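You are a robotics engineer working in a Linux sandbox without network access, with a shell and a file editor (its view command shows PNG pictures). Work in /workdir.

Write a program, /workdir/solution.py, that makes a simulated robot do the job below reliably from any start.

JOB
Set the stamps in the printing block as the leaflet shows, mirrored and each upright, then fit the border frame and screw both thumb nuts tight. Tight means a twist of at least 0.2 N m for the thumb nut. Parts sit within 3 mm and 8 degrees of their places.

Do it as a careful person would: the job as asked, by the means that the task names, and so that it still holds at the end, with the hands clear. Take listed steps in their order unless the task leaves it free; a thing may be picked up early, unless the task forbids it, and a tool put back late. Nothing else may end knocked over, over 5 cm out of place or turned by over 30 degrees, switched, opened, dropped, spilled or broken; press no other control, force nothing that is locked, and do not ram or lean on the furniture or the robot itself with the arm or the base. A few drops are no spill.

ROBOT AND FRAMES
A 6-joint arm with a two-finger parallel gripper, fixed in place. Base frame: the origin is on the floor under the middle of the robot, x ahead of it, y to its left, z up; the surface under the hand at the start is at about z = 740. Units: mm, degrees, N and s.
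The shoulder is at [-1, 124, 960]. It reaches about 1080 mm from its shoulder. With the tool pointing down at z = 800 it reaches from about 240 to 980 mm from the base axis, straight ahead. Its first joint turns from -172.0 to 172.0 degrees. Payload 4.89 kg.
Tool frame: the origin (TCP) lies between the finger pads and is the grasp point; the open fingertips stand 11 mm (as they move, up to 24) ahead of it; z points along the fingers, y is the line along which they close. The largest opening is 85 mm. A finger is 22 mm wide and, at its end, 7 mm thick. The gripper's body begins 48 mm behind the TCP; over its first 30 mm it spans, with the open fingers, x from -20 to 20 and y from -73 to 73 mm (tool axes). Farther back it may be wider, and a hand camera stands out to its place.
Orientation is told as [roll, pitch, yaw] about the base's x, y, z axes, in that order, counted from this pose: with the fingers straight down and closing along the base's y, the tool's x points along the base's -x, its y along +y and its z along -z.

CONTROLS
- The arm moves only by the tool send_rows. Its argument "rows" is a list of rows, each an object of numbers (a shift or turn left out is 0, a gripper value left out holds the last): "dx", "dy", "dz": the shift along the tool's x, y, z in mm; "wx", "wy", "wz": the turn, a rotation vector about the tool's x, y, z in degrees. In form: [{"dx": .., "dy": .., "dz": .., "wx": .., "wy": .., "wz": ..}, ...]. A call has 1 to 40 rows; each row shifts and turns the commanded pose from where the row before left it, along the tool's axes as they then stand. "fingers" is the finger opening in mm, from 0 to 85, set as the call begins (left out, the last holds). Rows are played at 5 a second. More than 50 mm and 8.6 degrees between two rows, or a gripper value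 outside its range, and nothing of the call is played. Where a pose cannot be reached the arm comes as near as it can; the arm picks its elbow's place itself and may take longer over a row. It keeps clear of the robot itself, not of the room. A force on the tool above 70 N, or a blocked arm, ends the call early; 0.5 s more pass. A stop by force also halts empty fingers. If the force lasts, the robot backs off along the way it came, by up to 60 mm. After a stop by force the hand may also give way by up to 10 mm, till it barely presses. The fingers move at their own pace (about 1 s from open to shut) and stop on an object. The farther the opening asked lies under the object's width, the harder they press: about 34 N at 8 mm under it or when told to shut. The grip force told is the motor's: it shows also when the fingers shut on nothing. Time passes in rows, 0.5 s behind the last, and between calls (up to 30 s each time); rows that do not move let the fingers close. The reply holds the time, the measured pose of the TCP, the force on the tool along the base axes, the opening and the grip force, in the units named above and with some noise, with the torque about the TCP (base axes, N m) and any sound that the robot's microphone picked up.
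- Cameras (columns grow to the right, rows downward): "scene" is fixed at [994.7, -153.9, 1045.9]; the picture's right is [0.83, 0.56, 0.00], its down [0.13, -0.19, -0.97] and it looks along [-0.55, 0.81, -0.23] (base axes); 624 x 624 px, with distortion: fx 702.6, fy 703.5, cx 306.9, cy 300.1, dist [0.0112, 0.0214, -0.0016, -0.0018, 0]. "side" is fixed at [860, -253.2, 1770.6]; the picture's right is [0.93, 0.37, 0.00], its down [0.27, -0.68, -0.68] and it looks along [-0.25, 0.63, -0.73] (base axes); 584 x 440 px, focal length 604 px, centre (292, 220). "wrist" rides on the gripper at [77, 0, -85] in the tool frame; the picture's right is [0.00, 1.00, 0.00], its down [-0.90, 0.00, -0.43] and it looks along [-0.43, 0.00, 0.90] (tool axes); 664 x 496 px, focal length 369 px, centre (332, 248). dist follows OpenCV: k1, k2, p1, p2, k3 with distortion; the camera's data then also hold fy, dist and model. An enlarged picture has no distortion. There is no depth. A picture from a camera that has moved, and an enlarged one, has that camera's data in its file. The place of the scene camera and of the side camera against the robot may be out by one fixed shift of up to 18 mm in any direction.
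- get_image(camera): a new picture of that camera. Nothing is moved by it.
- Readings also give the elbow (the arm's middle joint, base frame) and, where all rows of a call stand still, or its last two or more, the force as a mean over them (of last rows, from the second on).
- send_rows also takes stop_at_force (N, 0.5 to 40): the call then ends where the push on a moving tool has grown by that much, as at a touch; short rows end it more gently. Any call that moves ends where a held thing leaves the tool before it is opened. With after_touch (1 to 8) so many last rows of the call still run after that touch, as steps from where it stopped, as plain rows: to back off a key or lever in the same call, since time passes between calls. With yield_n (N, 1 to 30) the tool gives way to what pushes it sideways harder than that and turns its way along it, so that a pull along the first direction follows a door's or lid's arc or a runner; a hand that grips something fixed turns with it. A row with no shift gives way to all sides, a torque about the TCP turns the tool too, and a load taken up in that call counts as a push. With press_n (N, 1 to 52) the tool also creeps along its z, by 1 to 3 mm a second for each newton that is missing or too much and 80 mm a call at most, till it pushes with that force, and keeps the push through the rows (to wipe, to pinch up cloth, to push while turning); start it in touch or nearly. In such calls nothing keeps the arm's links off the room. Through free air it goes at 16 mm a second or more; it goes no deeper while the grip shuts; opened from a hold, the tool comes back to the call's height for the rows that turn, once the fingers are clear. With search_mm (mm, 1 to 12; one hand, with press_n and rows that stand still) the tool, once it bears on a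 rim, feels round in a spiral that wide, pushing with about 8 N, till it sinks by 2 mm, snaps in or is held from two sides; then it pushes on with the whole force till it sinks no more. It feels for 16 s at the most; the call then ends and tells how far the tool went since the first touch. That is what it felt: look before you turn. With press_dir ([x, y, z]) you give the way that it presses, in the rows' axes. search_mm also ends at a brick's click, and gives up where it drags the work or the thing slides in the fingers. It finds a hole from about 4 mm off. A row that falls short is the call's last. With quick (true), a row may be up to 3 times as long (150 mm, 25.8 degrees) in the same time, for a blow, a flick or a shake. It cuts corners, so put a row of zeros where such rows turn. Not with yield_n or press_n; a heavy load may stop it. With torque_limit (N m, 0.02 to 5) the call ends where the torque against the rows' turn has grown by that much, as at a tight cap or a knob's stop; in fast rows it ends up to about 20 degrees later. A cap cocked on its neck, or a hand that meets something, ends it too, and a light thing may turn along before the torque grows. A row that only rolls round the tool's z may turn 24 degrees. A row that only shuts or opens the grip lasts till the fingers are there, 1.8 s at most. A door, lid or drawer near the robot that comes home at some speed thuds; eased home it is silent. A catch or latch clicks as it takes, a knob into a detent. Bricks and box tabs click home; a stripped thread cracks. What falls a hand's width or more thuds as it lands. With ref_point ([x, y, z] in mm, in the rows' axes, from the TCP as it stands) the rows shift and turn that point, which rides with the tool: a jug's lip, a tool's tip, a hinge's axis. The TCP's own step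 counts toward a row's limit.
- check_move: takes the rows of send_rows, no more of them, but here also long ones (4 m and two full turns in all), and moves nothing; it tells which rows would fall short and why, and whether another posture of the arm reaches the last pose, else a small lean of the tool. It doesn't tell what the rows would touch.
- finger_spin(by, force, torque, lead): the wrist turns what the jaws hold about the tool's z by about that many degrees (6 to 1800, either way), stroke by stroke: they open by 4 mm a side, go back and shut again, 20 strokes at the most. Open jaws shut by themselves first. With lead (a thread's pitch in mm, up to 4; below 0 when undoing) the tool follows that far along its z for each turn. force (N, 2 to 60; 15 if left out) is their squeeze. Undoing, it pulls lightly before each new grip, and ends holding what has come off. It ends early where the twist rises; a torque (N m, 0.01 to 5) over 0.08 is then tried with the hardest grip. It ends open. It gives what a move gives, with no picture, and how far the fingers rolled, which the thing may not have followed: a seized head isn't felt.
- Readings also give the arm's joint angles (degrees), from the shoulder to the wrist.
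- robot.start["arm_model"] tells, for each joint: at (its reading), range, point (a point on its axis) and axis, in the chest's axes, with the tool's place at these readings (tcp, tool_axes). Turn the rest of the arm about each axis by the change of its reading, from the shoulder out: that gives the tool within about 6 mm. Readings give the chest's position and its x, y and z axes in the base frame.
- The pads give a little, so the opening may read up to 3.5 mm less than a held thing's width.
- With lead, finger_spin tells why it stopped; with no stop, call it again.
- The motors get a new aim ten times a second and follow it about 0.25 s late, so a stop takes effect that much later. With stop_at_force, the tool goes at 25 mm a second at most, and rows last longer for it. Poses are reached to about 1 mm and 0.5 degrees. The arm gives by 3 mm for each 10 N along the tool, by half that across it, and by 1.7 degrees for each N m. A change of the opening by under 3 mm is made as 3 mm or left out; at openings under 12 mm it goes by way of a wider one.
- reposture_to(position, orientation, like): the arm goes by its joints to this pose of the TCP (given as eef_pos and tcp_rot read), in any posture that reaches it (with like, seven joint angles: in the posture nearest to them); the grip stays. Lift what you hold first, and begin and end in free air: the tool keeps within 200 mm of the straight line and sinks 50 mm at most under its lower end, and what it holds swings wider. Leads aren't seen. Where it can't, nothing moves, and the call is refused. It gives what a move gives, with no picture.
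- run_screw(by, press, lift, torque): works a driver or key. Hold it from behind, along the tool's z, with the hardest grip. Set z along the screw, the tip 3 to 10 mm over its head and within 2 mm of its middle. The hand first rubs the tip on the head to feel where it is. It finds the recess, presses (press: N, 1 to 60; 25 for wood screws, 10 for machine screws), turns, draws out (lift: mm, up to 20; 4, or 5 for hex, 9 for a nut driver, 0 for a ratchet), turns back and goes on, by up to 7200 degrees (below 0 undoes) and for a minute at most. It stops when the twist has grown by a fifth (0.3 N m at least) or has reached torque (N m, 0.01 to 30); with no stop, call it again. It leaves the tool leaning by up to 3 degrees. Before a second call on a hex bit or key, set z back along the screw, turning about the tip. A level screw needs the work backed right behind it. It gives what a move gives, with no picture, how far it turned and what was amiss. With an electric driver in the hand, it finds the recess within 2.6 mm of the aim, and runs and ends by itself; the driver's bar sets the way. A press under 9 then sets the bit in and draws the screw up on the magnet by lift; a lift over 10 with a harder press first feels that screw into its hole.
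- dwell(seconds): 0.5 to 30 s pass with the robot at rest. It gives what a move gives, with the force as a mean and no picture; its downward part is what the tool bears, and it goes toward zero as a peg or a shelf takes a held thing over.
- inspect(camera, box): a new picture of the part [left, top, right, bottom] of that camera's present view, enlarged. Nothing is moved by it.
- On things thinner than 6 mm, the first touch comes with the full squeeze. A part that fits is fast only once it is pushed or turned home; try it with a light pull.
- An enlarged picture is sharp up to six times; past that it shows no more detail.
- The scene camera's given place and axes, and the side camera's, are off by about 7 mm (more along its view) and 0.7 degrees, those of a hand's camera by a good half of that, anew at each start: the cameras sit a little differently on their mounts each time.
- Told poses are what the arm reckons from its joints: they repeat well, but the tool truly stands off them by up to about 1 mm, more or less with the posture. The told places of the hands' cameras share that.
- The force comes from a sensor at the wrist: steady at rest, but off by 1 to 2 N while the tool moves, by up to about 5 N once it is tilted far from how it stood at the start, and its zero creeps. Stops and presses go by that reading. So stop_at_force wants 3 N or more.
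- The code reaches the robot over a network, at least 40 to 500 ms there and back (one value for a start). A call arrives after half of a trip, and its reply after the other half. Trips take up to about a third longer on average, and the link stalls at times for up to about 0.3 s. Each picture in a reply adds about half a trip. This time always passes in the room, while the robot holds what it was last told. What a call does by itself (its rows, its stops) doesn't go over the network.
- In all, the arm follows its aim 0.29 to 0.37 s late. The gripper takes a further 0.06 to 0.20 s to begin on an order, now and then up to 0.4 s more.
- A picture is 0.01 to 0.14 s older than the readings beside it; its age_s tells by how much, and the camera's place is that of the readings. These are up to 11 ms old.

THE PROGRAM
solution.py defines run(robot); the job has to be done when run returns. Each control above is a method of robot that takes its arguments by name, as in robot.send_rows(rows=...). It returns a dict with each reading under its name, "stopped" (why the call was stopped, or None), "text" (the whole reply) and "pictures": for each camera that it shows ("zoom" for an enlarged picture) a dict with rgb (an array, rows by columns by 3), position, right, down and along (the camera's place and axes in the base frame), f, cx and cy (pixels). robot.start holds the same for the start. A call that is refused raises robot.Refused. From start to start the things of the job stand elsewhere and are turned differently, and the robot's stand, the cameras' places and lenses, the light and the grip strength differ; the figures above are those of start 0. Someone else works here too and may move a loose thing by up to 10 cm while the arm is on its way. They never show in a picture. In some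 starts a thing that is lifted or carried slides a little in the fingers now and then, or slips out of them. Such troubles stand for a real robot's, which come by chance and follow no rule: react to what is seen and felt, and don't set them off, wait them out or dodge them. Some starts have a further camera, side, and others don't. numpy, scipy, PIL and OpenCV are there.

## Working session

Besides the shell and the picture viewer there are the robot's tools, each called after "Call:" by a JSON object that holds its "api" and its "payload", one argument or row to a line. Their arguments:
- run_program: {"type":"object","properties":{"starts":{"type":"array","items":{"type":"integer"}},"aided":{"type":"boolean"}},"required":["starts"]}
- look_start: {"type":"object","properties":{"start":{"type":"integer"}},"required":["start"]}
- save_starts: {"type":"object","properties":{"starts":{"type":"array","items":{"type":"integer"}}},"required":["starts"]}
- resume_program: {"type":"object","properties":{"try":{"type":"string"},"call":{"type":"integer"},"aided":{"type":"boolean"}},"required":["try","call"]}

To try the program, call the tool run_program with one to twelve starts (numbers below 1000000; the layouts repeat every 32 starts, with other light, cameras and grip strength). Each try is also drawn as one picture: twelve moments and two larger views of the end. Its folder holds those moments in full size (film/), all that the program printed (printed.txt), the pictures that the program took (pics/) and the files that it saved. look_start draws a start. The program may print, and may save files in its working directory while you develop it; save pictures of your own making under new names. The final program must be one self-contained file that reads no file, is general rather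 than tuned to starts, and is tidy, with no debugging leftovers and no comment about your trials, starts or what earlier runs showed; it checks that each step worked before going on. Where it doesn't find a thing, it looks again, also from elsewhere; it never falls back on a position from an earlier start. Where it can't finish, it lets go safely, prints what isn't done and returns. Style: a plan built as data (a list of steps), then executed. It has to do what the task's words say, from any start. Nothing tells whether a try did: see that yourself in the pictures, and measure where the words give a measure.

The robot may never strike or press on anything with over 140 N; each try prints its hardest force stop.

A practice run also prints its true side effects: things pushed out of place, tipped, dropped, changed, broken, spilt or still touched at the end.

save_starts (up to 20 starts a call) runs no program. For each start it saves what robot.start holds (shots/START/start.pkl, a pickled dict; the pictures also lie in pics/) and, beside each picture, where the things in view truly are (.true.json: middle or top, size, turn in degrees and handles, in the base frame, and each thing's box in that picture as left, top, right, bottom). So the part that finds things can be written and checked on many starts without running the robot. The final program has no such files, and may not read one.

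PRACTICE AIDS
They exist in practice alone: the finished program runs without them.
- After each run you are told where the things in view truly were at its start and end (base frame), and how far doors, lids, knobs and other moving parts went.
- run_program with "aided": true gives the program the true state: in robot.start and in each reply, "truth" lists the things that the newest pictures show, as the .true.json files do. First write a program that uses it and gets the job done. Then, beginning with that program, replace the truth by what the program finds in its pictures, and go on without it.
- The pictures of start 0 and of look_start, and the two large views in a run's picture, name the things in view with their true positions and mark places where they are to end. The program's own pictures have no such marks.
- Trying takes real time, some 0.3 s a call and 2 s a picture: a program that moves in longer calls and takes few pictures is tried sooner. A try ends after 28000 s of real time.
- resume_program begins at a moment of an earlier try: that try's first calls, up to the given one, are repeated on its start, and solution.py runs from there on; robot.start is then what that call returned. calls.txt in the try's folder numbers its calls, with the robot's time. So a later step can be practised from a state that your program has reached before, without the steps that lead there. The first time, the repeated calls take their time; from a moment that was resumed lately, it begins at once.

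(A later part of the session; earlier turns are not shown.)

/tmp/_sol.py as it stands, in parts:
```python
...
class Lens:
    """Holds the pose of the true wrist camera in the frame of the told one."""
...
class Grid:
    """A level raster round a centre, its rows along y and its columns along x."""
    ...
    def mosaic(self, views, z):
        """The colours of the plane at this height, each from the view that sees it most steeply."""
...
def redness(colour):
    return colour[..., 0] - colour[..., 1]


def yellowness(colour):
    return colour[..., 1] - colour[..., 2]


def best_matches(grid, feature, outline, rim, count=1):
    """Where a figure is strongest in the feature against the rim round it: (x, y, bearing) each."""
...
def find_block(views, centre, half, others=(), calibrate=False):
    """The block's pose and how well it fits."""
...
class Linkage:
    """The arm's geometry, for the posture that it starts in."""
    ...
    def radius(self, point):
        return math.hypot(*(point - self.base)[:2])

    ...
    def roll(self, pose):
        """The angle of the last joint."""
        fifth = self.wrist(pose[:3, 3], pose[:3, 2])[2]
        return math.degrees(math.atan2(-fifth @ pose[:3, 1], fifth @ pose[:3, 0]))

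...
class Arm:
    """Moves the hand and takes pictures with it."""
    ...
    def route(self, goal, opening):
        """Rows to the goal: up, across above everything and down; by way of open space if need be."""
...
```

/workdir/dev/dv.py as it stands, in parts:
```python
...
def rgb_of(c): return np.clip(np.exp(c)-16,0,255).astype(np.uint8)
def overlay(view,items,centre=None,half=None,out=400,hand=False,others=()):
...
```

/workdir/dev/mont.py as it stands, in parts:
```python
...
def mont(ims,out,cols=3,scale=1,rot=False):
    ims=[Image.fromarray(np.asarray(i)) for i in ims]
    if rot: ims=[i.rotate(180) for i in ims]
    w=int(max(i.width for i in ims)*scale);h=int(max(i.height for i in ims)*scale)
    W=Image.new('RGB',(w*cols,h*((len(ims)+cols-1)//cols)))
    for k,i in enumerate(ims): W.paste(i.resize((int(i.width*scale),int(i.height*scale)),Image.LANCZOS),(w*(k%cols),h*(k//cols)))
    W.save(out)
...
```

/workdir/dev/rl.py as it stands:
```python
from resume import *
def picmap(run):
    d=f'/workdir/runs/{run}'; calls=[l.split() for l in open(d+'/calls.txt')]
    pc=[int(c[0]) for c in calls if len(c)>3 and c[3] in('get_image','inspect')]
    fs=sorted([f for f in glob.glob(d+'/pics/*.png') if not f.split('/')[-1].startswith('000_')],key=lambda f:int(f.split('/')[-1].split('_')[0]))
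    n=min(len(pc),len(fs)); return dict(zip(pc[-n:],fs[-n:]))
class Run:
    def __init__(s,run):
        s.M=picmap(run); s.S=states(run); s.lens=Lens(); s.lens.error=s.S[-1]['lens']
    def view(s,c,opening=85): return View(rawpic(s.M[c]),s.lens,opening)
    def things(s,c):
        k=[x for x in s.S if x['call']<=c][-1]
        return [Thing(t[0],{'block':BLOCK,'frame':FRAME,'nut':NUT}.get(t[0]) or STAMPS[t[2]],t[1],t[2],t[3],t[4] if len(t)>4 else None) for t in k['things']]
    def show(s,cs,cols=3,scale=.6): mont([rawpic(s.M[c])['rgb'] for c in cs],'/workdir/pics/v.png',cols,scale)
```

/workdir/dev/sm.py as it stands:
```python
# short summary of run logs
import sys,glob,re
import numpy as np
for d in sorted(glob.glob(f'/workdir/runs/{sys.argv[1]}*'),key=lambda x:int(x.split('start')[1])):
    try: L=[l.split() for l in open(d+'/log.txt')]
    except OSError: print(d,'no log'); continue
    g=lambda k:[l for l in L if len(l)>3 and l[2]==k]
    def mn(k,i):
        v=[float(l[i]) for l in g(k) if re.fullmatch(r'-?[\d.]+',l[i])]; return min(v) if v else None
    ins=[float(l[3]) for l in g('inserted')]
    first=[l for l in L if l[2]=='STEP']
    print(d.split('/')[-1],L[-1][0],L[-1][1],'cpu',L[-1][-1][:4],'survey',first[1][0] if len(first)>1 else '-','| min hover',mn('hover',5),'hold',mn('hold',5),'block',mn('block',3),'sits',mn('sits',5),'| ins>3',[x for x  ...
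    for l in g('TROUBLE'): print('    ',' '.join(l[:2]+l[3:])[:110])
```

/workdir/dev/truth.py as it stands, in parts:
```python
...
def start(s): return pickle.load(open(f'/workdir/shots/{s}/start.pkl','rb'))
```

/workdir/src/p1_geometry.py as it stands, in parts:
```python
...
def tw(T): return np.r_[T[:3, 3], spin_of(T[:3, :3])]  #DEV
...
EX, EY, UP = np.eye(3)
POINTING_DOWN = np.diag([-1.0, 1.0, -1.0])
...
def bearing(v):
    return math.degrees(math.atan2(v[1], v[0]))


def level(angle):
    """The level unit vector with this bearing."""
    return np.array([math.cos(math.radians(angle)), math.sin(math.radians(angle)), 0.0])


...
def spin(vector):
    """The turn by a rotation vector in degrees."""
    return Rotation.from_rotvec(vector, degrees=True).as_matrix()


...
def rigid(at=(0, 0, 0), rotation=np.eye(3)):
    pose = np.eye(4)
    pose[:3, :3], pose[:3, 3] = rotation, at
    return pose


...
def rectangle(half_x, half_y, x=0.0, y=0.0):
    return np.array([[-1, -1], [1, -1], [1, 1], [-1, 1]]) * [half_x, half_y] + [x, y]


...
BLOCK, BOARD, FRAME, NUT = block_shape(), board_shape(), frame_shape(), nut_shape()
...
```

Call:
{"api": "run_program", "payload": {
  "starts": [1,4,9,13,19,29],
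  "aided": true
}}

```text
start 1: the program ran to its end; ended at 2573 s after 1032 calls; force stops 0; side effects: none; picture: runs/016_start1/film.png
truly, at the start (base frame, mm): printing block middle [403.0, 419.0, 759.0], turned -5.0 degrees; letter y stamp middle [877.0, 367.0, 749.0], turned 177.0 degrees; letter o stamp middle [231.0, 708.0, 761.0], turned -42.0 degrees; letter u stamp middle [679.0, 354.0, 761.0], turned -44.0 degrees; flower stamp middle [418.0, 799.0, 761.0], turned 78.0 degrees; letter a stamp middle [463.0, 708.0, 761.0], turned -9.0 degrees; letter r stamp middle [750.0, 417.0, 761.0], turned -18.0 degrees; letter e stamp middle [655.0, 445.0, 761.0], turned -52.0 degrees; letter i stamp middle [633.0, 375.0, 761.0], turned -36.0 degrees; letter n stamp middle [734.0, 218.0, 749.0], turned 11.0 degrees; letter v stamp middle [325.0, 661.0, 761.0], turned -127.0 degrees; letter i stamp middle [242.0, 611.0, 761.0], turned 78.0 degrees; letter t stamp middle [269.0, 741.0, 761.0], turned -131.0 degrees; letter e stamp middle [287.0, 644.0, 761.0], turned 164.0 degrees; letter d stamp middle [752.0, 271.0, 761.0], turned -56.0 degrees; border frame middle [576.0, 586.0, 756.0], turned -45.0 degrees
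truly, at the end (base frame, mm): printing block middle [402.0, 418.0, 759.0], turned -5.0 degrees; letter y stamp middle [468.0, 432.0, 767.0], turned -5.0 degrees; letter o stamp middle [446.0, 435.0, 766.0], turned -5.0 degrees; letter u stamp middle [424.0, 436.0, 766.0], turned -5.0 degrees; flower stamp middle [404.0, 438.0, 765.0], turned 175.0 degrees; letter a stamp middle [382.0, 439.0, 764.0], turned -5.0 degrees; letter r stamp middle [360.0, 441.0, 763.0], turned -5.0 degrees; letter e stamp middle [357.0, 401.0, 762.0], turned -5.0 degrees; letter i stamp middle [400.0, 398.0, 764.0], turned -5.0 degrees; letter n stamp middle [443.0, 395.0, 765.0], turned -4.0 degrees; letter v stamp middle [421.0, 396.0, 764.0], turned -5.0 degrees; letter i stamp middle [465.0, 393.0, 766.0], turned 176.0 degrees; letter t stamp middle [378.0, 399.0, 763.0], turned -5.0 degrees; letter e stamp middle [338.0, 443.0, 763.0], turned -5.0 degrees; letter d stamp middle [335.0, 403.0, 762.0], turned -4.0 degrees; border frame middle [402.0, 417.0, 769.0], turned 175.0 degrees
set the stamp Y in row 1, pocket 7: the hand stopped on its way (stopped in row 7: the held thing left the tool; the commanded pose is now the measured one)
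screw the left thumb nut tight: the nut isn't between the fingers
All steps are done.

start 4: the program ran to its end; ended at 462 s after 250 calls; force stops 0; side effects: none; picture: runs/016_start4/film.png
truly, at the start (base frame, mm): printing block middle [476.0, 367.0, 759.0], turned -150.0 degrees; letter y stamp middle [843.0, 378.0, 761.0], turned -28.0 degrees; letter o stamp middle [351.0, 577.0, 761.0], turned -58.0 degrees; letter u stamp middle [652.0, 334.0, 761.0], turned -119.0 degrees; flower stamp middle [422.0, 636.0, 761.0], turned 141.0 degrees; letter a stamp middle [500.0, 712.0, 761.0], turned 123.0 degrees; letter r stamp middle [778.0, 222.0, 753.0], turned 137.0 degrees; letter e stamp middle [748.0, 395.0, 761.0], turned 173.0 degrees; letter i stamp middle [747.0, 313.0, 761.0], turned -42.0 degrees; letter n stamp middle [706.0, 253.0, 761.0], turned -63.0 degrees; letter v stamp middle [256.0, 728.0, 753.0], turned 163.0 degrees; letter i stamp middle [326.0, 657.0, 761.0], turned -41.0 degrees; letter t stamp middle [247.0, 660.0, 761.0], turned 138.0 degrees; letter e stamp middle [439.0, 804.0, 761.0], turned -79.0 degrees; letter d stamp middle [799.0, 324.0, 761.0], turned -1.0 degrees; border frame middle [602.0, 560.0, 756.0], turned -45.0 degrees
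truly, at the end (base frame, mm): printing block middle [476.0, 367.0, 759.0], turned -150.0 degrees; letter y stamp middle [843.0, 378.0, 761.0], turned -28.0 degrees; letter o stamp middle [351.0, 577.0, 761.0], turned -58.0 degrees; letter u stamp middle [652.0, 334.0, 761.0], turned -119.0 degrees; flower stamp middle [422.0, 636.0, 761.0], turned 141.0 degrees; letter a stamp middle [500.0, 712.0, 761.0], turned 123.0 degrees; letter r stamp middle [778.0, 222.0, 753.0], turned 137.0 degrees; letter e stamp middle [715.0, 389.0, 761.0], turned 160.0 degrees; letter i stamp middle [747.0, 313.0, 761.0], turned -42.0 degrees; letter n stamp middle [706.0, 253.0, 761.0], turned -63.0 degrees; letter v stamp middle [256.0, 728.0, 753.0], turned 163.0 degrees; letter i stamp middle [326.0, 657.0, 761.0], turned -41.0 degrees; letter t stamp middle [247.0, 660.0, 761.0], turned 138.0 degrees; letter e stamp middle [440.0, 804.0, 761.0], turned -79.0 degrees; letter d stamp middle [799.0, 324.0, 761.0], turned -1.0 degrees; border frame middle [602.0, 560.0, 756.0], turned -45.0 degrees
set the stamp E in row 1, pocket 1: the hand stopped on its way (stopped in row 5: the held thing left the tool; the commanded pose is now the measured one)
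set the stamp E in row 1, pocket 1: the block is no longer where it was
set the stamp E in row 1, pocket 1: the block is no longer where it was
Not done: set the stamp E in row 1, pocket 1; set the stamp R in row 1, pocket 2; set the stamp A in row 1, pocket 3; set the stamp * in row 1, pocket 4; set the stamp U in row 1, pocket 5; set the stamp O in row 1, pocket 6; set the stamp Y in row 1, pocket 7; set the stamp D in row 2, pocket 1; set the stamp E in row 2, pocket 2; set the stamp T in row 2, pocket 3; set the stamp I in row 2, pocket 4; set the stamp V in row 2, pocket 5; set the stamp N in row 2, pocket 6; set the stamp I in row 2, pocket 7; check the stamps; fit the border frame; screw the left thumb nut tight; screw the right thumb nut tight; check the finished block

start 9: the program ran to its end; ended at 2639 s after 1359 calls; force stops 0; side effects: none; picture: runs/016_start9/film.png
truly, at the start (base frame, mm): printing block middle [567.0, 525.0, 761.0], turned -45.0 degrees; letter y stamp middle [944.0, 415.0, 761.0], turned -136.0 degrees; letter o stamp middle [483.0, 678.0, 761.0], turned -153.0 degrees; letter u stamp middle [912.0, 360.0, 753.0], turned 48.0 degrees; flower stamp middle [513.0, 801.0, 761.0], turned 101.0 degrees; letter a stamp middle [528.0, 738.0, 761.0], turned 141.0 degrees; letter r stamp middle [757.0, 359.0, 761.0], turned 29.0 degrees; letter e stamp middle [792.0, 491.0, 761.0], turned -59.0 degrees; letter i stamp middle [812.0, 369.0, 761.0], turned -177.0 degrees; letter n stamp middle [805.0, 287.0, 761.0], turned -159.0 degrees; letter v stamp middle [385.0, 622.0, 761.0], turned -30.0 degrees; letter i stamp middle [379.0, 721.0, 761.0], turned -2.0 degrees; letter t stamp middle [371.0, 860.0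, 749.0], turned -103.0 degrees; letter e stamp middle [336.0, 735.0, 761.0], turned -115.0 degrees; letter d stamp middle [866.0, 486.0, 761.0], turned -131.0 degrees; border frame middle [673.0, 631.0, 756.0], turned -45.0 degrees
truly, at the end (base frame, mm): printing block middle [568.0, 526.0, 761.0], turned -45.0 degrees; letter y stamp middle [718.0, 377.0, 761.0], turned -60.0 degrees; letter o stamp middle [615.0, 507.0, 770.0], turned 135.0 degrees; letter u stamp middle [597.0, 524.0, 767.0], turned -45.0 degrees; flower stamp middle [582.0, 540.0, 767.0], turned -45.0 degrees; letter a stamp middle [567.0, 555.0, 767.0], turned -45.0 degrees; letter r stamp middle [552.0, 570.0, 767.0], turned -45.0 degrees; letter e stamp middle [524.0, 542.0, 767.0], turned -45.0 degrees; letter i stamp middle [601.0, 463.0, 769.0], turned -45.0 degrees; letter n stamp middle [584.0, 481.0, 767.0], turned -45.0 degrees; letter v stamp middle [569.0, 497.0, 767.0], turned -45.0 degrees; letter i stamp middle [553.0, 512.0, 767.0], turned -45.0 degrees; letter t stamp middle [538.0, 527.0, 767.0], turned -47.0 degrees; letter e stamp middle [537.0, 586.0, 767.0], turned -45.0 degrees; letter d stamp middle [507.0, 560.0, 769.0], turned -45.0 degrees; border frame middle [568.0, 525.0, 771.0], turned 134.0 degrees
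set the stamp T in row 2, pocket 3: something is in the way where the stamp was to be set down
check the finished block: a part doesn't sit in its place
screw the left thumb nut tight: the nut slipped out of the fingers
set the stamp Y in row 1, pocket 7: the nut slipped out of the fingers
set the stamp Y in row 1, pocket 7: the nut slipped out of the fingers
Not done: set the stamp Y in row 1, pocket 7; set the stamp D in row 2, pocket 1; set the stamp I in row 2, pocket 7; screw the left thumb nut tight; screw the right thumb nut tight; check the finished block

start 13: the program ran to its end; ended at 1346 s after 952 calls; force stops 0; side effects: none; picture: runs/016_start13/film.png
truly, at the start (base frame, mm): printing block middle [349.0, 502.0, 759.0], turned 41.0 degrees; letter y stamp middle [512.0, 434.0, 761.0], turned 54.0 degrees; letter o stamp middle [216.0, 769.0, 761.0], turned -174.0 degrees; letter u stamp middle [734.0, 444.0, 761.0], turned 36.0 degrees; flower stamp middle [273.0, 714.0, 761.0], turned 107.0 degrees; letter a stamp middle [505.0, 789.0, 761.0], turned 122.0 degrees; letter r stamp middle [665.0, 323.0, 761.0], turned 137.0 degrees; letter e stamp middle [586.0, 716.0, 761.0], turned -169.0 degrees; letter i stamp middle [634.0, 299.0, 761.0], turned -6.0 degrees; letter n stamp middle [793.0, 428.0, 761.0], turned -151.0 degrees; letter v stamp middle [248.0, 588.0, 753.0], turned -136.0 degrees; letter i stamp middle [189.0, 649.0, 753.0], turned 45.0 degrees; letter t stamp middle [203.0, 817.0, 753.0], turned -133.0 degrees; letter e stamp middle [245.0, 827.0, 761.0], turned 73.0 degrees; letter d stamp middle [778.0, 349.0, 749.0], turned -156.0 degrees; border frame middle [532.0, 631.0, 756.0], turned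 -45.0 degrees
truly, at the end (base frame, mm): printing block middle [348.0, 501.0, 759.0], turned 41.0 degrees; letter y stamp middle [384.0, 558.0, 768.0], turned 41.0 degrees; letter o stamp middle [367.0, 544.0, 767.0], turned -140.0 degrees; letter u stamp middle [352.0, 531.0, 766.0], turned 41.0 degrees; flower stamp middle [335.0, 516.0, 765.0], turned 40.0 degrees; letter a stamp middle [318.0, 502.0, 764.0], turned 41.0 degrees; letter r stamp middle [302.0, 488.0, 763.0], turned 41.0 degrees; letter e stamp middle [328.0, 458.0, 763.0], turned 41.0 degrees; letter i stamp middle [361.0, 485.0, 765.0], turned -139.0 degrees; letter n stamp middle [713.0, 383.0, 761.0], turned -180.0 degrees; letter v stamp middle [428.0, 452.0, 757.0], turned -138.0 degrees; letter i stamp middle [189.0, 649.0, 753.0], turned 45.0 degrees; letter t stamp middle [344.0, 472.0, 764.0], turned 41.0 degrees; letter e stamp middle [286.0, 474.0, 762.0], turned 41.0 degrees; letter d stamp middle [313.0, 444.0, 762.0], turned 41.0 degrees; border frame middle [532.0, 631.0, 756.0], turned -45.0 degrees
set the stamp R in row 1, pocket 2: the hand stopped on its way (stopped in row 14: the held thing left the tool; the commanded pose is now the measured one)
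set the stamp N in row 2, pocket 6: the stamp doesn't go into its place
set the stamp V in row 2, pocket 5: no stamp for this step is to be seen
set the stamp V in row 2, pocket 5: no stamp for this step is to be seen
Not done: set the stamp V in row 2, pocket 5; set the stamp N in row 2, pocket 6; set the stamp I in row 2, pocket 7; check the stamps; fit the border frame; screw the left thumb nut tight; screw the right thumb nut tight; check the finished block

start 19: the program ran to its end; ended at 5 s after 4 calls; force stops 0; side effects: none; picture: runs/016_start19/film.png
truly, at the start (base frame, mm): printing block middle [365.0, 568.0, 758.0], turned -158.0 degrees; letter y stamp middle [809.0, 454.0, 749.0], turned -128.0 degrees; letter o stamp middle [424.0, 924.0, 761.0], turned 117.0 degrees; letter u stamp middle [578.0, 513.0, 761.0], turned 24.0 degrees; flower stamp middle [213.0, 788.0, 761.0], turned -71.0 degrees; letter a stamp middle [395.0, 834.0, 761.0], turned -129.0 degrees; letter r stamp middle [545.0, 555.0, 761.0], turned 88.0 degrees; letter e stamp middle [728.0, 603.0, 761.0], turned -9.0 degrees; letter i stamp middle [521.0, 513.0, 761.0], turned -21.0 degrees; letter n stamp middle [666.0, 427.0, 761.0], turned 44.0 degrees; letter v stamp middle [267.0, 906.0, 761.0], turned 144.0 degrees; letter i stamp middle [315.0, 812.0, 761.0], turned 71.0 degrees; letter t stamp middle [238.0, 835.0, 761.0], turned 3.0 degrees; letter e stamp middle [366.0, 971.0, 761.0], turned -159.0 degrees; letter d stamp middle [793.0, 554.0, 761.0], turned -124.0 degrees; border frame middle [567.0, 737.0, 756.0], turned -45.0 degrees
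truly, at the end (base frame, mm): printing block middle [365.0, 568.0, 758.0], turned -158.0 degrees; letter y stamp middle [809.0, 454.0, 749.0], turned -128.0 degrees; letter o stamp middle [424.0, 924.0, 761.0], turned 117.0 degrees; letter u stamp middle [578.0, 513.0, 761.0], turned 24.0 degrees; flower stamp middle [213.0, 788.0, 761.0], turned -71.0 degrees; letter a stamp middle [395.0, 834.0, 761.0], turned -129.0 degrees; letter r stamp middle [545.0, 555.0, 761.0], turned 88.0 degrees; letter e stamp middle [728.0, 603.0, 761.0], turned -9.0 degrees; letter i stamp middle [521.0, 513.0, 761.0], turned -21.0 degrees; letter n stamp middle [666.0, 427.0, 761.0], turned 44.0 degrees; letter v stamp middle [267.0, 906.0, 761.0], turned 144.0 degrees; letter i stamp middle [315.0, 812.0, 761.0], turned 71.0 degrees; letter t stamp middle [238.0, 835.0, 761.0], turned 3.0 degrees; letter e stamp middle [366.0, 971.0, 761.0], turned -159.0 degrees; letter d stamp middle [793.0, 554.0, 761.0], turned -124.0 degrees; border frame middle [567.0, 737.0, 756.0], turned -45.0 degrees
find the block and the parts: the hand stopped on its way (None)
find the block and the parts: the hand stopped on its way (None)
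find the block and the parts: the hand stopped on its way (None)
Not done: find the block and the parts; set the stamp E in row 1, pocket 1; set the stamp R in row 1, pocket 2; set the stamp A in row 1, pocket 3; set the stamp * in row 1, pocket 4; set the stamp U in row 1, pocket 5; set the stamp O in row 1, pocket 6; set the stamp Y in row 1, pocket 7; set the stamp D in row 2, pocket 1; set the stamp E in row 2, pocket 2; set the stamp T in row 2, pocket 3; set the stamp I in row 2, pocket 4; set the stamp V in row 2, pocket 5; set the stamp N in row 2, pocket 6; set the stamp I in row 2, pocket 7; check the stamps; fit the border frame; screw the left thumb nut tight; screw the right thumb nut tight; check the finished block

start 29: the program ran to its end; ended at 1722 s after 934 calls; force stops 0; side effects: none; picture: runs/016_start29/film.png
truly, at the start (base frame, mm): printing block middle [487.0, 502.0, 759.0], turned 76.0 degrees; letter y stamp middle [827.0, 457.0, 761.0], turned 135.0 degrees; letter o stamp middle [406.0, 857.0, 761.0], turned -95.0 degrees; letter u stamp middle [887.0, 313.0, 749.0], turned -26.0 degrees; flower stamp middle [350.0, 709.0, 761.0], turned 170.0 degrees; letter a stamp middle [566.0, 789.0, 761.0], turned 109.0 degrees; letter r stamp middle [878.0, 497.0, 761.0], turned 75.0 degrees; letter e stamp middle [688.0, 752.0, 761.0], turned 112.0 degrees; letter i stamp middle [675.0, 395.0, 761.0], turned 38.0 degrees; letter n stamp middle [713.0, 472.0, 761.0], turned 156.0 degrees; letter v stamp middle [314.0, 690.0, 761.0], turned 99.0 degrees; letter i stamp middle [506.0, 839.0, 761.0], turned 0.0 degrees; letter t stamp middle [412.0, 804.0, 761.0], turned 18.0 degrees; letter e stamp middle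 [387.0, 731.0, 761.0], turned -140.0 degrees; letter d stamp middle [737.0, 339.0, 761.0], turned -146.0 degrees; border frame middle [673.0, 631.0, 756.0], turned -45.0 degrees
truly, at the end (base frame, mm): printing block middle [486.0, 501.0, 759.0], turned 76.0 degrees; letter y stamp middle [481.0, 569.0, 766.0], turned 76.0 degrees; letter o stamp middle [476.0, 548.0, 766.0], turned -104.0 degrees; letter u stamp middle [471.0, 527.0, 765.0], turned 76.0 degrees; flower stamp middle [467.0, 506.0, 764.0], turned -104.0 degrees; letter a stamp middle [461.0, 485.0, 763.0], turned 76.0 degrees; letter r stamp middle [455.0, 464.0, 762.0], turned 76.0 degrees; letter e stamp middle [495.0, 454.0, 763.0], turned 76.0 degrees; letter i stamp middle [505.0, 496.0, 765.0], turned -104.0 degrees; letter n stamp middle [515.0, 538.0, 767.0], turned 76.0 degrees; letter v stamp middle [511.0, 518.0, 766.0], turned 76.0 degrees; letter i stamp middle [521.0, 559.0, 767.0], turned -104.0 degrees; letter t stamp middle [500.0, 475.0, 764.0], turned 76.0 degrees; letter e stamp middle [451.0, 443.0, 762.0], turned 76.0 degrees; letter d stamp middle [490.0, 433.0, 763.0], turned 76.0 degrees; border frame middle [486.0, 501.0, 769.0], turned 76.0 degrees
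All steps are done.
```

```bash
cd /workdir && python3 dev/sm.py 016 | cut -c1-220
cat runs/016_start19/calls.txt; grep -A14 "TROUBLE the hand" runs/016_start4/log.txt | cut -c1-120; grep -B8 "TROUBLE the hand" runs/016_start4/log.txt | cut -c1-120
```

```text
016_start1 2573s #1032 cpu 139. survey 187s | min hover 0.82 hold 0.75 block 0.67 sits 0.82 | ins>3 [7.39, 8.7] met 0 shifts 6 notcaught 0 spin ['890', '900', '454', '447', '436', '330', '890', '900', '720', '369', '566'
     704s #364 the hand stopped on its way (stopped in row 7: the held thing left the tool; the commanded pose is n
     1928s #884 the nut isn't between the fingers
016_start4 462s #250 cpu 83.8 survey 156s | min hover 0.97 hold 0.95 block 0.31 sits None | ins>3 [] met 0 shifts 0 notcaught 0 spin []
     214s #110 the hand stopped on its way (stopped in row 5: the held thing left the tool; the commanded pose is n
     321s #176 the block is no longer where it was
     440s #243 the block is no longer where it was
016_start9 2639s #1359 cpu 444. survey 154s | min hover 0.83 hold 0.74 block 0.6 sits 0.0 | ins>3 [7.3, 7.2] met 0 shifts 15 notcaught 0 spin ['890', '900', '102', '19', '890', '900', '267', '0']
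     837s #506 something is in the way where the stamp was to be set down
     2070s #1050 a part doesn't sit in its place
     2180s #1118 the nut slipped out of the fingers
     2382s #1221 the nut slipped out of the fingers
     2633s #1356 the nut slipped out of the fingers
016_start13 1346s #952 cpu 81.3 survey 139s | min hover 0.88 hold 0.81 block 0.54 sits 0.21 | ins>3 [7.43, 6.92, 6.69, 3.52, 6.45, 7.3, 5.69, 6.29, 5.68, 6.49] met 2 shifts 5 notcaught 0 spin []
     253s #172 the hand stopped on its way (stopped in row 14: the held thing left the tool; the commanded pose is 
     1213s #835 the stamp doesn't go into its place
     1277s #893 no stamp for this step is to be seen
     1343s #951 no stamp for this step is to be seen
016_start19 5s #4 cpu 0.42 survey 2s | min hover None hold None block None sits None | ins>3 [] met 0 shifts 0 notcaught 0 spin []
     2s #1 the hand stopped on its way (None)
     3s #2 the hand stopped on its way (None)
     4s #3 the hand stopped on its way (None)
016_start29 1722s #934 cpu 62.2 survey 146s | min hover 0.79 hold 0.77 block 0.71 sits 0.76 | ins>3 [7.1, 7.6] met 0 shifts 8 notcaught 0 spin ['890', '900', '61', '0', '890', '900', '86', '0']
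1 2.0 s send_rows
2 3.0 s send_rows
3 4.0 s send_rows
4 5.4 s send_rows
214s #110 TROUBLE the hand stopped on its way (stopped in row 5: the held thing left the tool; the commanded pose is now
272s #157 block 0.78 [-0.1 -0.2 -0.3 -0.1 -0.2  0. ]
272s #157 frame 0.80 [602.2 560.4 748.   -0.2   0.2 135. ]
272s #157 spot stamp E 0.82 [714.1 388.3 760. ] 0.08
272s #157 STEP set the stamp E in row 1, pocket 1
293s #163 study stamp E -> E 1.07 [438.7 804.2 760. ] 0.10 0.40
298s #165 hover stamp E 0.97 [-0.2  0.  -0. ] 0.19
313s #172 grip 18.00 36.20 [-0.6, 0.2, -0.2] [-0.2 -0.1  0.2 -0.  -0.   0.2]
321s #175 hold stamp E 0.99 [ 0.6 -0.2 -0.2] [ 0.  -0.2  0. ] 18.00
321s #176 block 0.31 [ 0.7  0.7  0.8 -0.2  0.4  0. ]
321s #176 TROUBLE the block is no longer where it was
336s #180 lowered [ 1.1 -0.5 -0.2] [-0.5, 0.6, 0.7] stopped in row 10: the force on the tool changed by as much as was a
393s #227 block 0.54 [ 0.   0.1  0.4 -0.   0.1 -0. ]
393s #227 frame 0.80 [602.1 560.7 747.9   0.    0.  135.1]
393s #227 spot stamp E 0.85 [439.6 804.  760. ] 0.15
156s #92 spot stamp Y 0.79 [842.7 378.1 760. ] 0.05
156s #92 spot stamp A 0.83 [499.5 712.2 760.1] 0.04
156s #92 spot stamp I 0.81 [325.5 657.5 759.9] 0.02
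156s #92 spot nut None 0.68 [868.1 315.2 750.9] 60.27
156s #92 STEP set the stamp E in row 1, pocket 1
187s #98 study stamp E -> E 1.07 [748.  394.8 760. ] 0.08 0.21
193s #100 hover stamp E 0.99 [-0.1  0.2 -0. ] 0.02
209s #108 grip 18.00 36.10 [0.2, -1.0, -0.3] [-0.6 -0.   0.  -0.  -0.2 -0. ]
214s #110 TROUBLE the hand stopped on its way (stopped in row 5: the held thing left the tool; the commanded pose is now
```

```bash
cd /workdir/dev && python3 - <<'EOF'
from rl import *
s=start(19); print(s['eef_pos'],s['tcp_rot'],s['joint angles'],s['chest position'])
class Rb: start=s
a=Arm(Rb); L=a.linkage; print(L.base,L.radius(a.aim[:3,3]),bearing(a.aim[:3,3]-L.base),L.roll(a.aim))
at=L.base*[1,1,0]+430*level(85)+UP*1040; g=rigid(at,spin(UP*85)@POINTING_DOWN)
print([(p[:3,3].round(),round(L.roll(p))) for p in a.route(g,85)])
print([ (i,round(Linkage(start(i)).radius(np.array(start(i)['eef_pos']))),round(start(i)['joint angles'][-1]),round(start(i)['joint angles'][0])) for i in range(32) if Linkage(start(i)).radius(np.array(start(i)['eef_pos']))<400 or start(i)['joint angles'][0]>75])
R=Run('016_start4'); T=R.things(157); v=R.view(176,18); print(len(R.M))
ims=[overlay(v,[(BLOCK,T[0].pose)]),overlay(R.view(243,18),[(BLOCK,T[0].pose)])]
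mont(ims,'/workdir/pics/v.png',2,.9)
EOF
cd ../runs; grep -E "spin|started|caught|inserted|sits nut|TROUBLE|study nut|block" 016_start1/log.txt | awk '{c=substr($2,2)+0} c>=850' | cut -c1-140 | head -34
```

```text
[326.9, 282.6, 1095.3] [0.0, 0.0, 0.0] [26.5, -17.3, 0.0, 111.5, 94.2, 90.0, 26.5] [0.1, -0.1, 960.1]
[ 60.1  -0.1 960.1] 388.7178025251738 46.657413601482 26.485335798826746
[(array([ 308.,  295., 1091.]), 23), (array([ 289.,  307., 1086.]), 19), (array([ 270.,  319., 1081.]), 15), (array([ 250.,  331., 1077.]), 12), (array([ 231.,  343., 1072.]), 8), (array([ 212.,  355., 1068.]), 4), (array([ 193.,  368., 1063.]), 0), (array([ 174.,  380., 1058.]), -3), (array([ 155.,  392., 1054.]), -7), (array([ 136.,  404., 1049.]), -11), (array([ 117.,  416., 1045.]), -14), (array([  98.,  428., 1040.]), -18), (array([  98.,  428., 1040.]), -18)]
[(9, 560, 75, 75), (11, 538, 82, 82), (14, 505, 87, 87), (15, 461, 92, 92), (19, 389, 26, 26)]
132
1637s #853 block 0.84 [-0.   0.1 -0.   0.1  0.  -0. ]
1647s #860 block 0.85 [-0.2  0.   0.  -0.1 -0.1  0. ]
1654s #863 inserted 7.39 [1.0, 1.4, -0.9] stopped in row 5: the force on the tool changed by as much as was asked; the commanded pose now li
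1662s #864 started 310.66 None [0.6, 1.6, -3.8] 26.00
1664s #865 caught [0.6, 1.5, -1.2]
1666s #867 block 0.82 [-0.4  0.   0.1  0.1  0.2  0.1]
1734s #871 spin None 890.00 40.50 [-0.22, 0.13, -0.02] 150.49
1734s #872 block 0.81 [-0.  -0.1  0.1  0.  -0.1  0. ]
1804s #877 spin None 900.00 40.50 [-0.21, 0.2, -0.04] 150.80
1804s #878 block 0.82 [-0.1 -0.1 -0.1 -0.1  0.1  0. ]
1872s #880 spin the twist at the wrist rose to the torque asked for 454.00 39.60 [-0.25, 0.18, -0.02] -48.21
1872s #881 block 0.81 [ 0.6 -0.4 -0.4  0.  -0.2 -0.2]
1928s #884 spin the grip shut on nothing 447.00 0.00 [-0.24, 0.15, -0.02] -73.83
1928s #884 TROUBLE the nut isn't between the fingers
1987s #930 block 0.73 [-0.3 -0.5 -0.   0.   0.1  0.1]
1999s #937 block 0.81 [-0.3 -0.1  0.2 -0.   0.   0. ]
2039s #943 study nut None -> None 0.85 [284.  427.4 768.4] 0.04 0.24
2042s #945 block 0.74 [ 0.7  0.7 -0.5  0.1 -0.1  0. ]
2101s #947 spin the twist at the wrist rose to the torque asked for 436.00 40.80 [-0.27, 0.23, -0.03] -134.59
2101s #948 block 0.79 [-0.6 -0.   0.4 -0.5 -0.1 -0. ]
2133s #950 spin the twist at the wrist rose to the torque asked for 330.00 39.60 [-0.29, 0.24, -0.04] 16.39
2145s #958 block 0.77 [ 0.1 -0.2 -0.5  0.4  0.2 -0.1]
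2145s #958 sits nut None 0.93 [ 0.4  0.1  1.2 -0.2 -0.6 -0.2]
2155s #964 study nut None -> None 0.92 [781.3 385.  757.4] 0.03 0.44
2186s #979 block 0.68 [-0.  -0.2 -0.7 -0.3 -0.7 -0.2]
2196s #986 block 0.67 [-0.5  0.4  0.3  0.6  0.5  0. ]
2204s #990 inserted 8.70 [1.1, 1.9, -1.4] stopped in row 6: the force on the tool changed by as much as was asked; the commanded pose now li
2212s #991 started 302.92 None [1.0, 1.8, -4.3] 26.00
2214s #992 caught [0.3, 1.5, -1.6]
2216s #994 block 0.75 [ 0.3 -0.8  0.3 -0.5  0.1  0.2]
2286s #999 spin None 890.00 40.50 [-0.26, 0.21, -0.04] 150.27
2286s #1000 block 0.70 [-0.2 -0.5  0.1  0.  -0.1  0. ]
2356s #1005 spin None 900.00 40.50 [-0.24, 0.16, -0.04] 150.43
2356s #1006 block 0.69 [-0.2 -0.2 -0.1 -0.1  0.  -0. ]
```

View /workdir/pics/v.png

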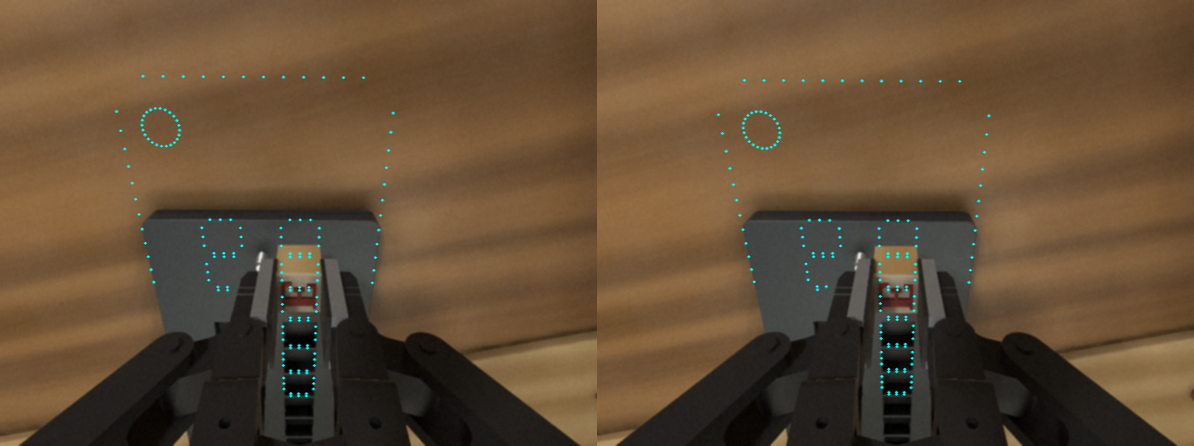

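```bash
cd /workdir/dev && grep -E " block " ../runs/016_start4/log.txt | cut -c1-90; python3 - <<'EOF'
from rl import *
R=Run('016_start4')
for k in R.S: print(k['call'],tw(k['things'][0][1]),tw(k['lens']))
c=sorted(R.M); print(c[:22])
T=R.things(157)
ims=[overlay(R.view(x),[(BLOCK,T[0].pose)]) for x in (c[8],c[10],c[12],c[14])]
mont(ims,'/workdir/pics/v.png',2,.7)
EOF
```

```text
0s #0 STEP find the block and the parts
114s #80 block 0.59 [ 0.2 -0.1 -0.5  0.1 -0.  -0. ]
272s #157 block 0.78 [-0.1 -0.2 -0.3 -0.1 -0.2  0. ]
321s #176 block 0.31 [ 0.7  0.7  0.8 -0.2  0.4  0. ]
321s #176 TROUBLE the block is no longer where it was
393s #227 block 0.54 [ 0.   0.1  0.4 -0.   0.1 -0. ]
440s #243 block 0.31 [ 0.9  0.3  0.6 -0.1  0.3 -0.3]
440s #243 TROUBLE the block is no longer where it was
92 [419.78 334.06 757.1    1.26  -2.06  30.63] [-0.83  0.1  -8.    0.21  0.19 -0.22]
157 [419.76 333.88 756.77   1.19  -2.29  30.63] [-0.83  0.1  -8.    0.21  0.19 -0.22]
227 [419.72 333.96 757.13   1.16  -2.18  30.62] [-0.83  0.1  -8.    0.21  0.19 -0.22]
[3, 5, 7, 9, 11, 13, 15, 17, 19, 20, 22, 23, 25, 26, 28, 29, 31, 32, 34, 35, 37, 38]
```

View /workdir/pics/v.png

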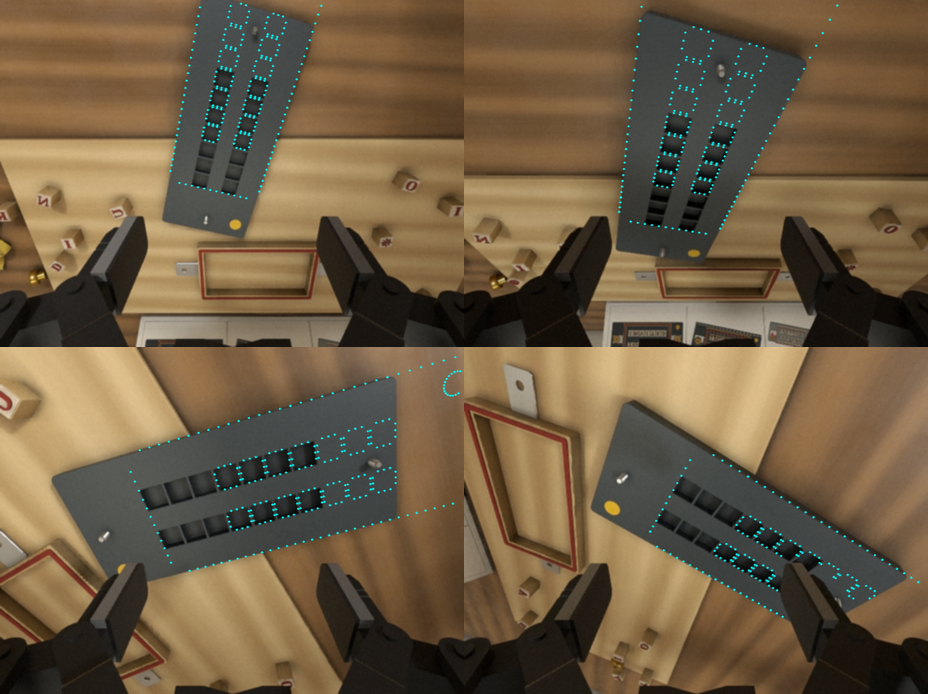

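```bash
cd /workdir/dev && python3 - <<'EOF'
from rl import *
R=Run('016_start4'); c=sorted(R.M); R.lens=Lens()
C=[R.view(x) for x in c[:8]]; K=[R.view(x) for x in c[8:20]]
p,s=find_block(C,(350,250),800); print(tw(p),s)
z=762; ims=[]
for V,G in((C,Grid((350,250),800,4.)),(K,Grid(p[:3,3],260,4.))):
    col,seen=G.mosaic(V,z); g=np.clip((0.35-redness(col)-yellowness(col))/0.2,-1,1)*seen
    print(np.round(best_matches(G,g,rectangle(140,60),25,3)))
    ims+=[cv2.resize(rgb_of(col),(400,400)),cv2.resize(np.dstack([(g*127+128).astype(np.uint8)]*3),(400,400))]
p,s=find_block(K,p[:3,3],260,calibrate=True); print(tw(p),s)
mont(ims,'/workdir/pics/v.png',4,.75)
EOF
```

```text
[ 481.16  372.01  749.12    3.74    3.9  -149.81] 0.42012753118856455
[[ 478.  366.   30.]
 [ 654.  726.  135.]
 [1006.   18.   42.]]
[[485. 372.  30.]
 [413. 336.  27.]
 [557. 412.  30.]]
[419.57 334.07 757.57   1.19  -2.07  30.64] 0.605754707410231
```

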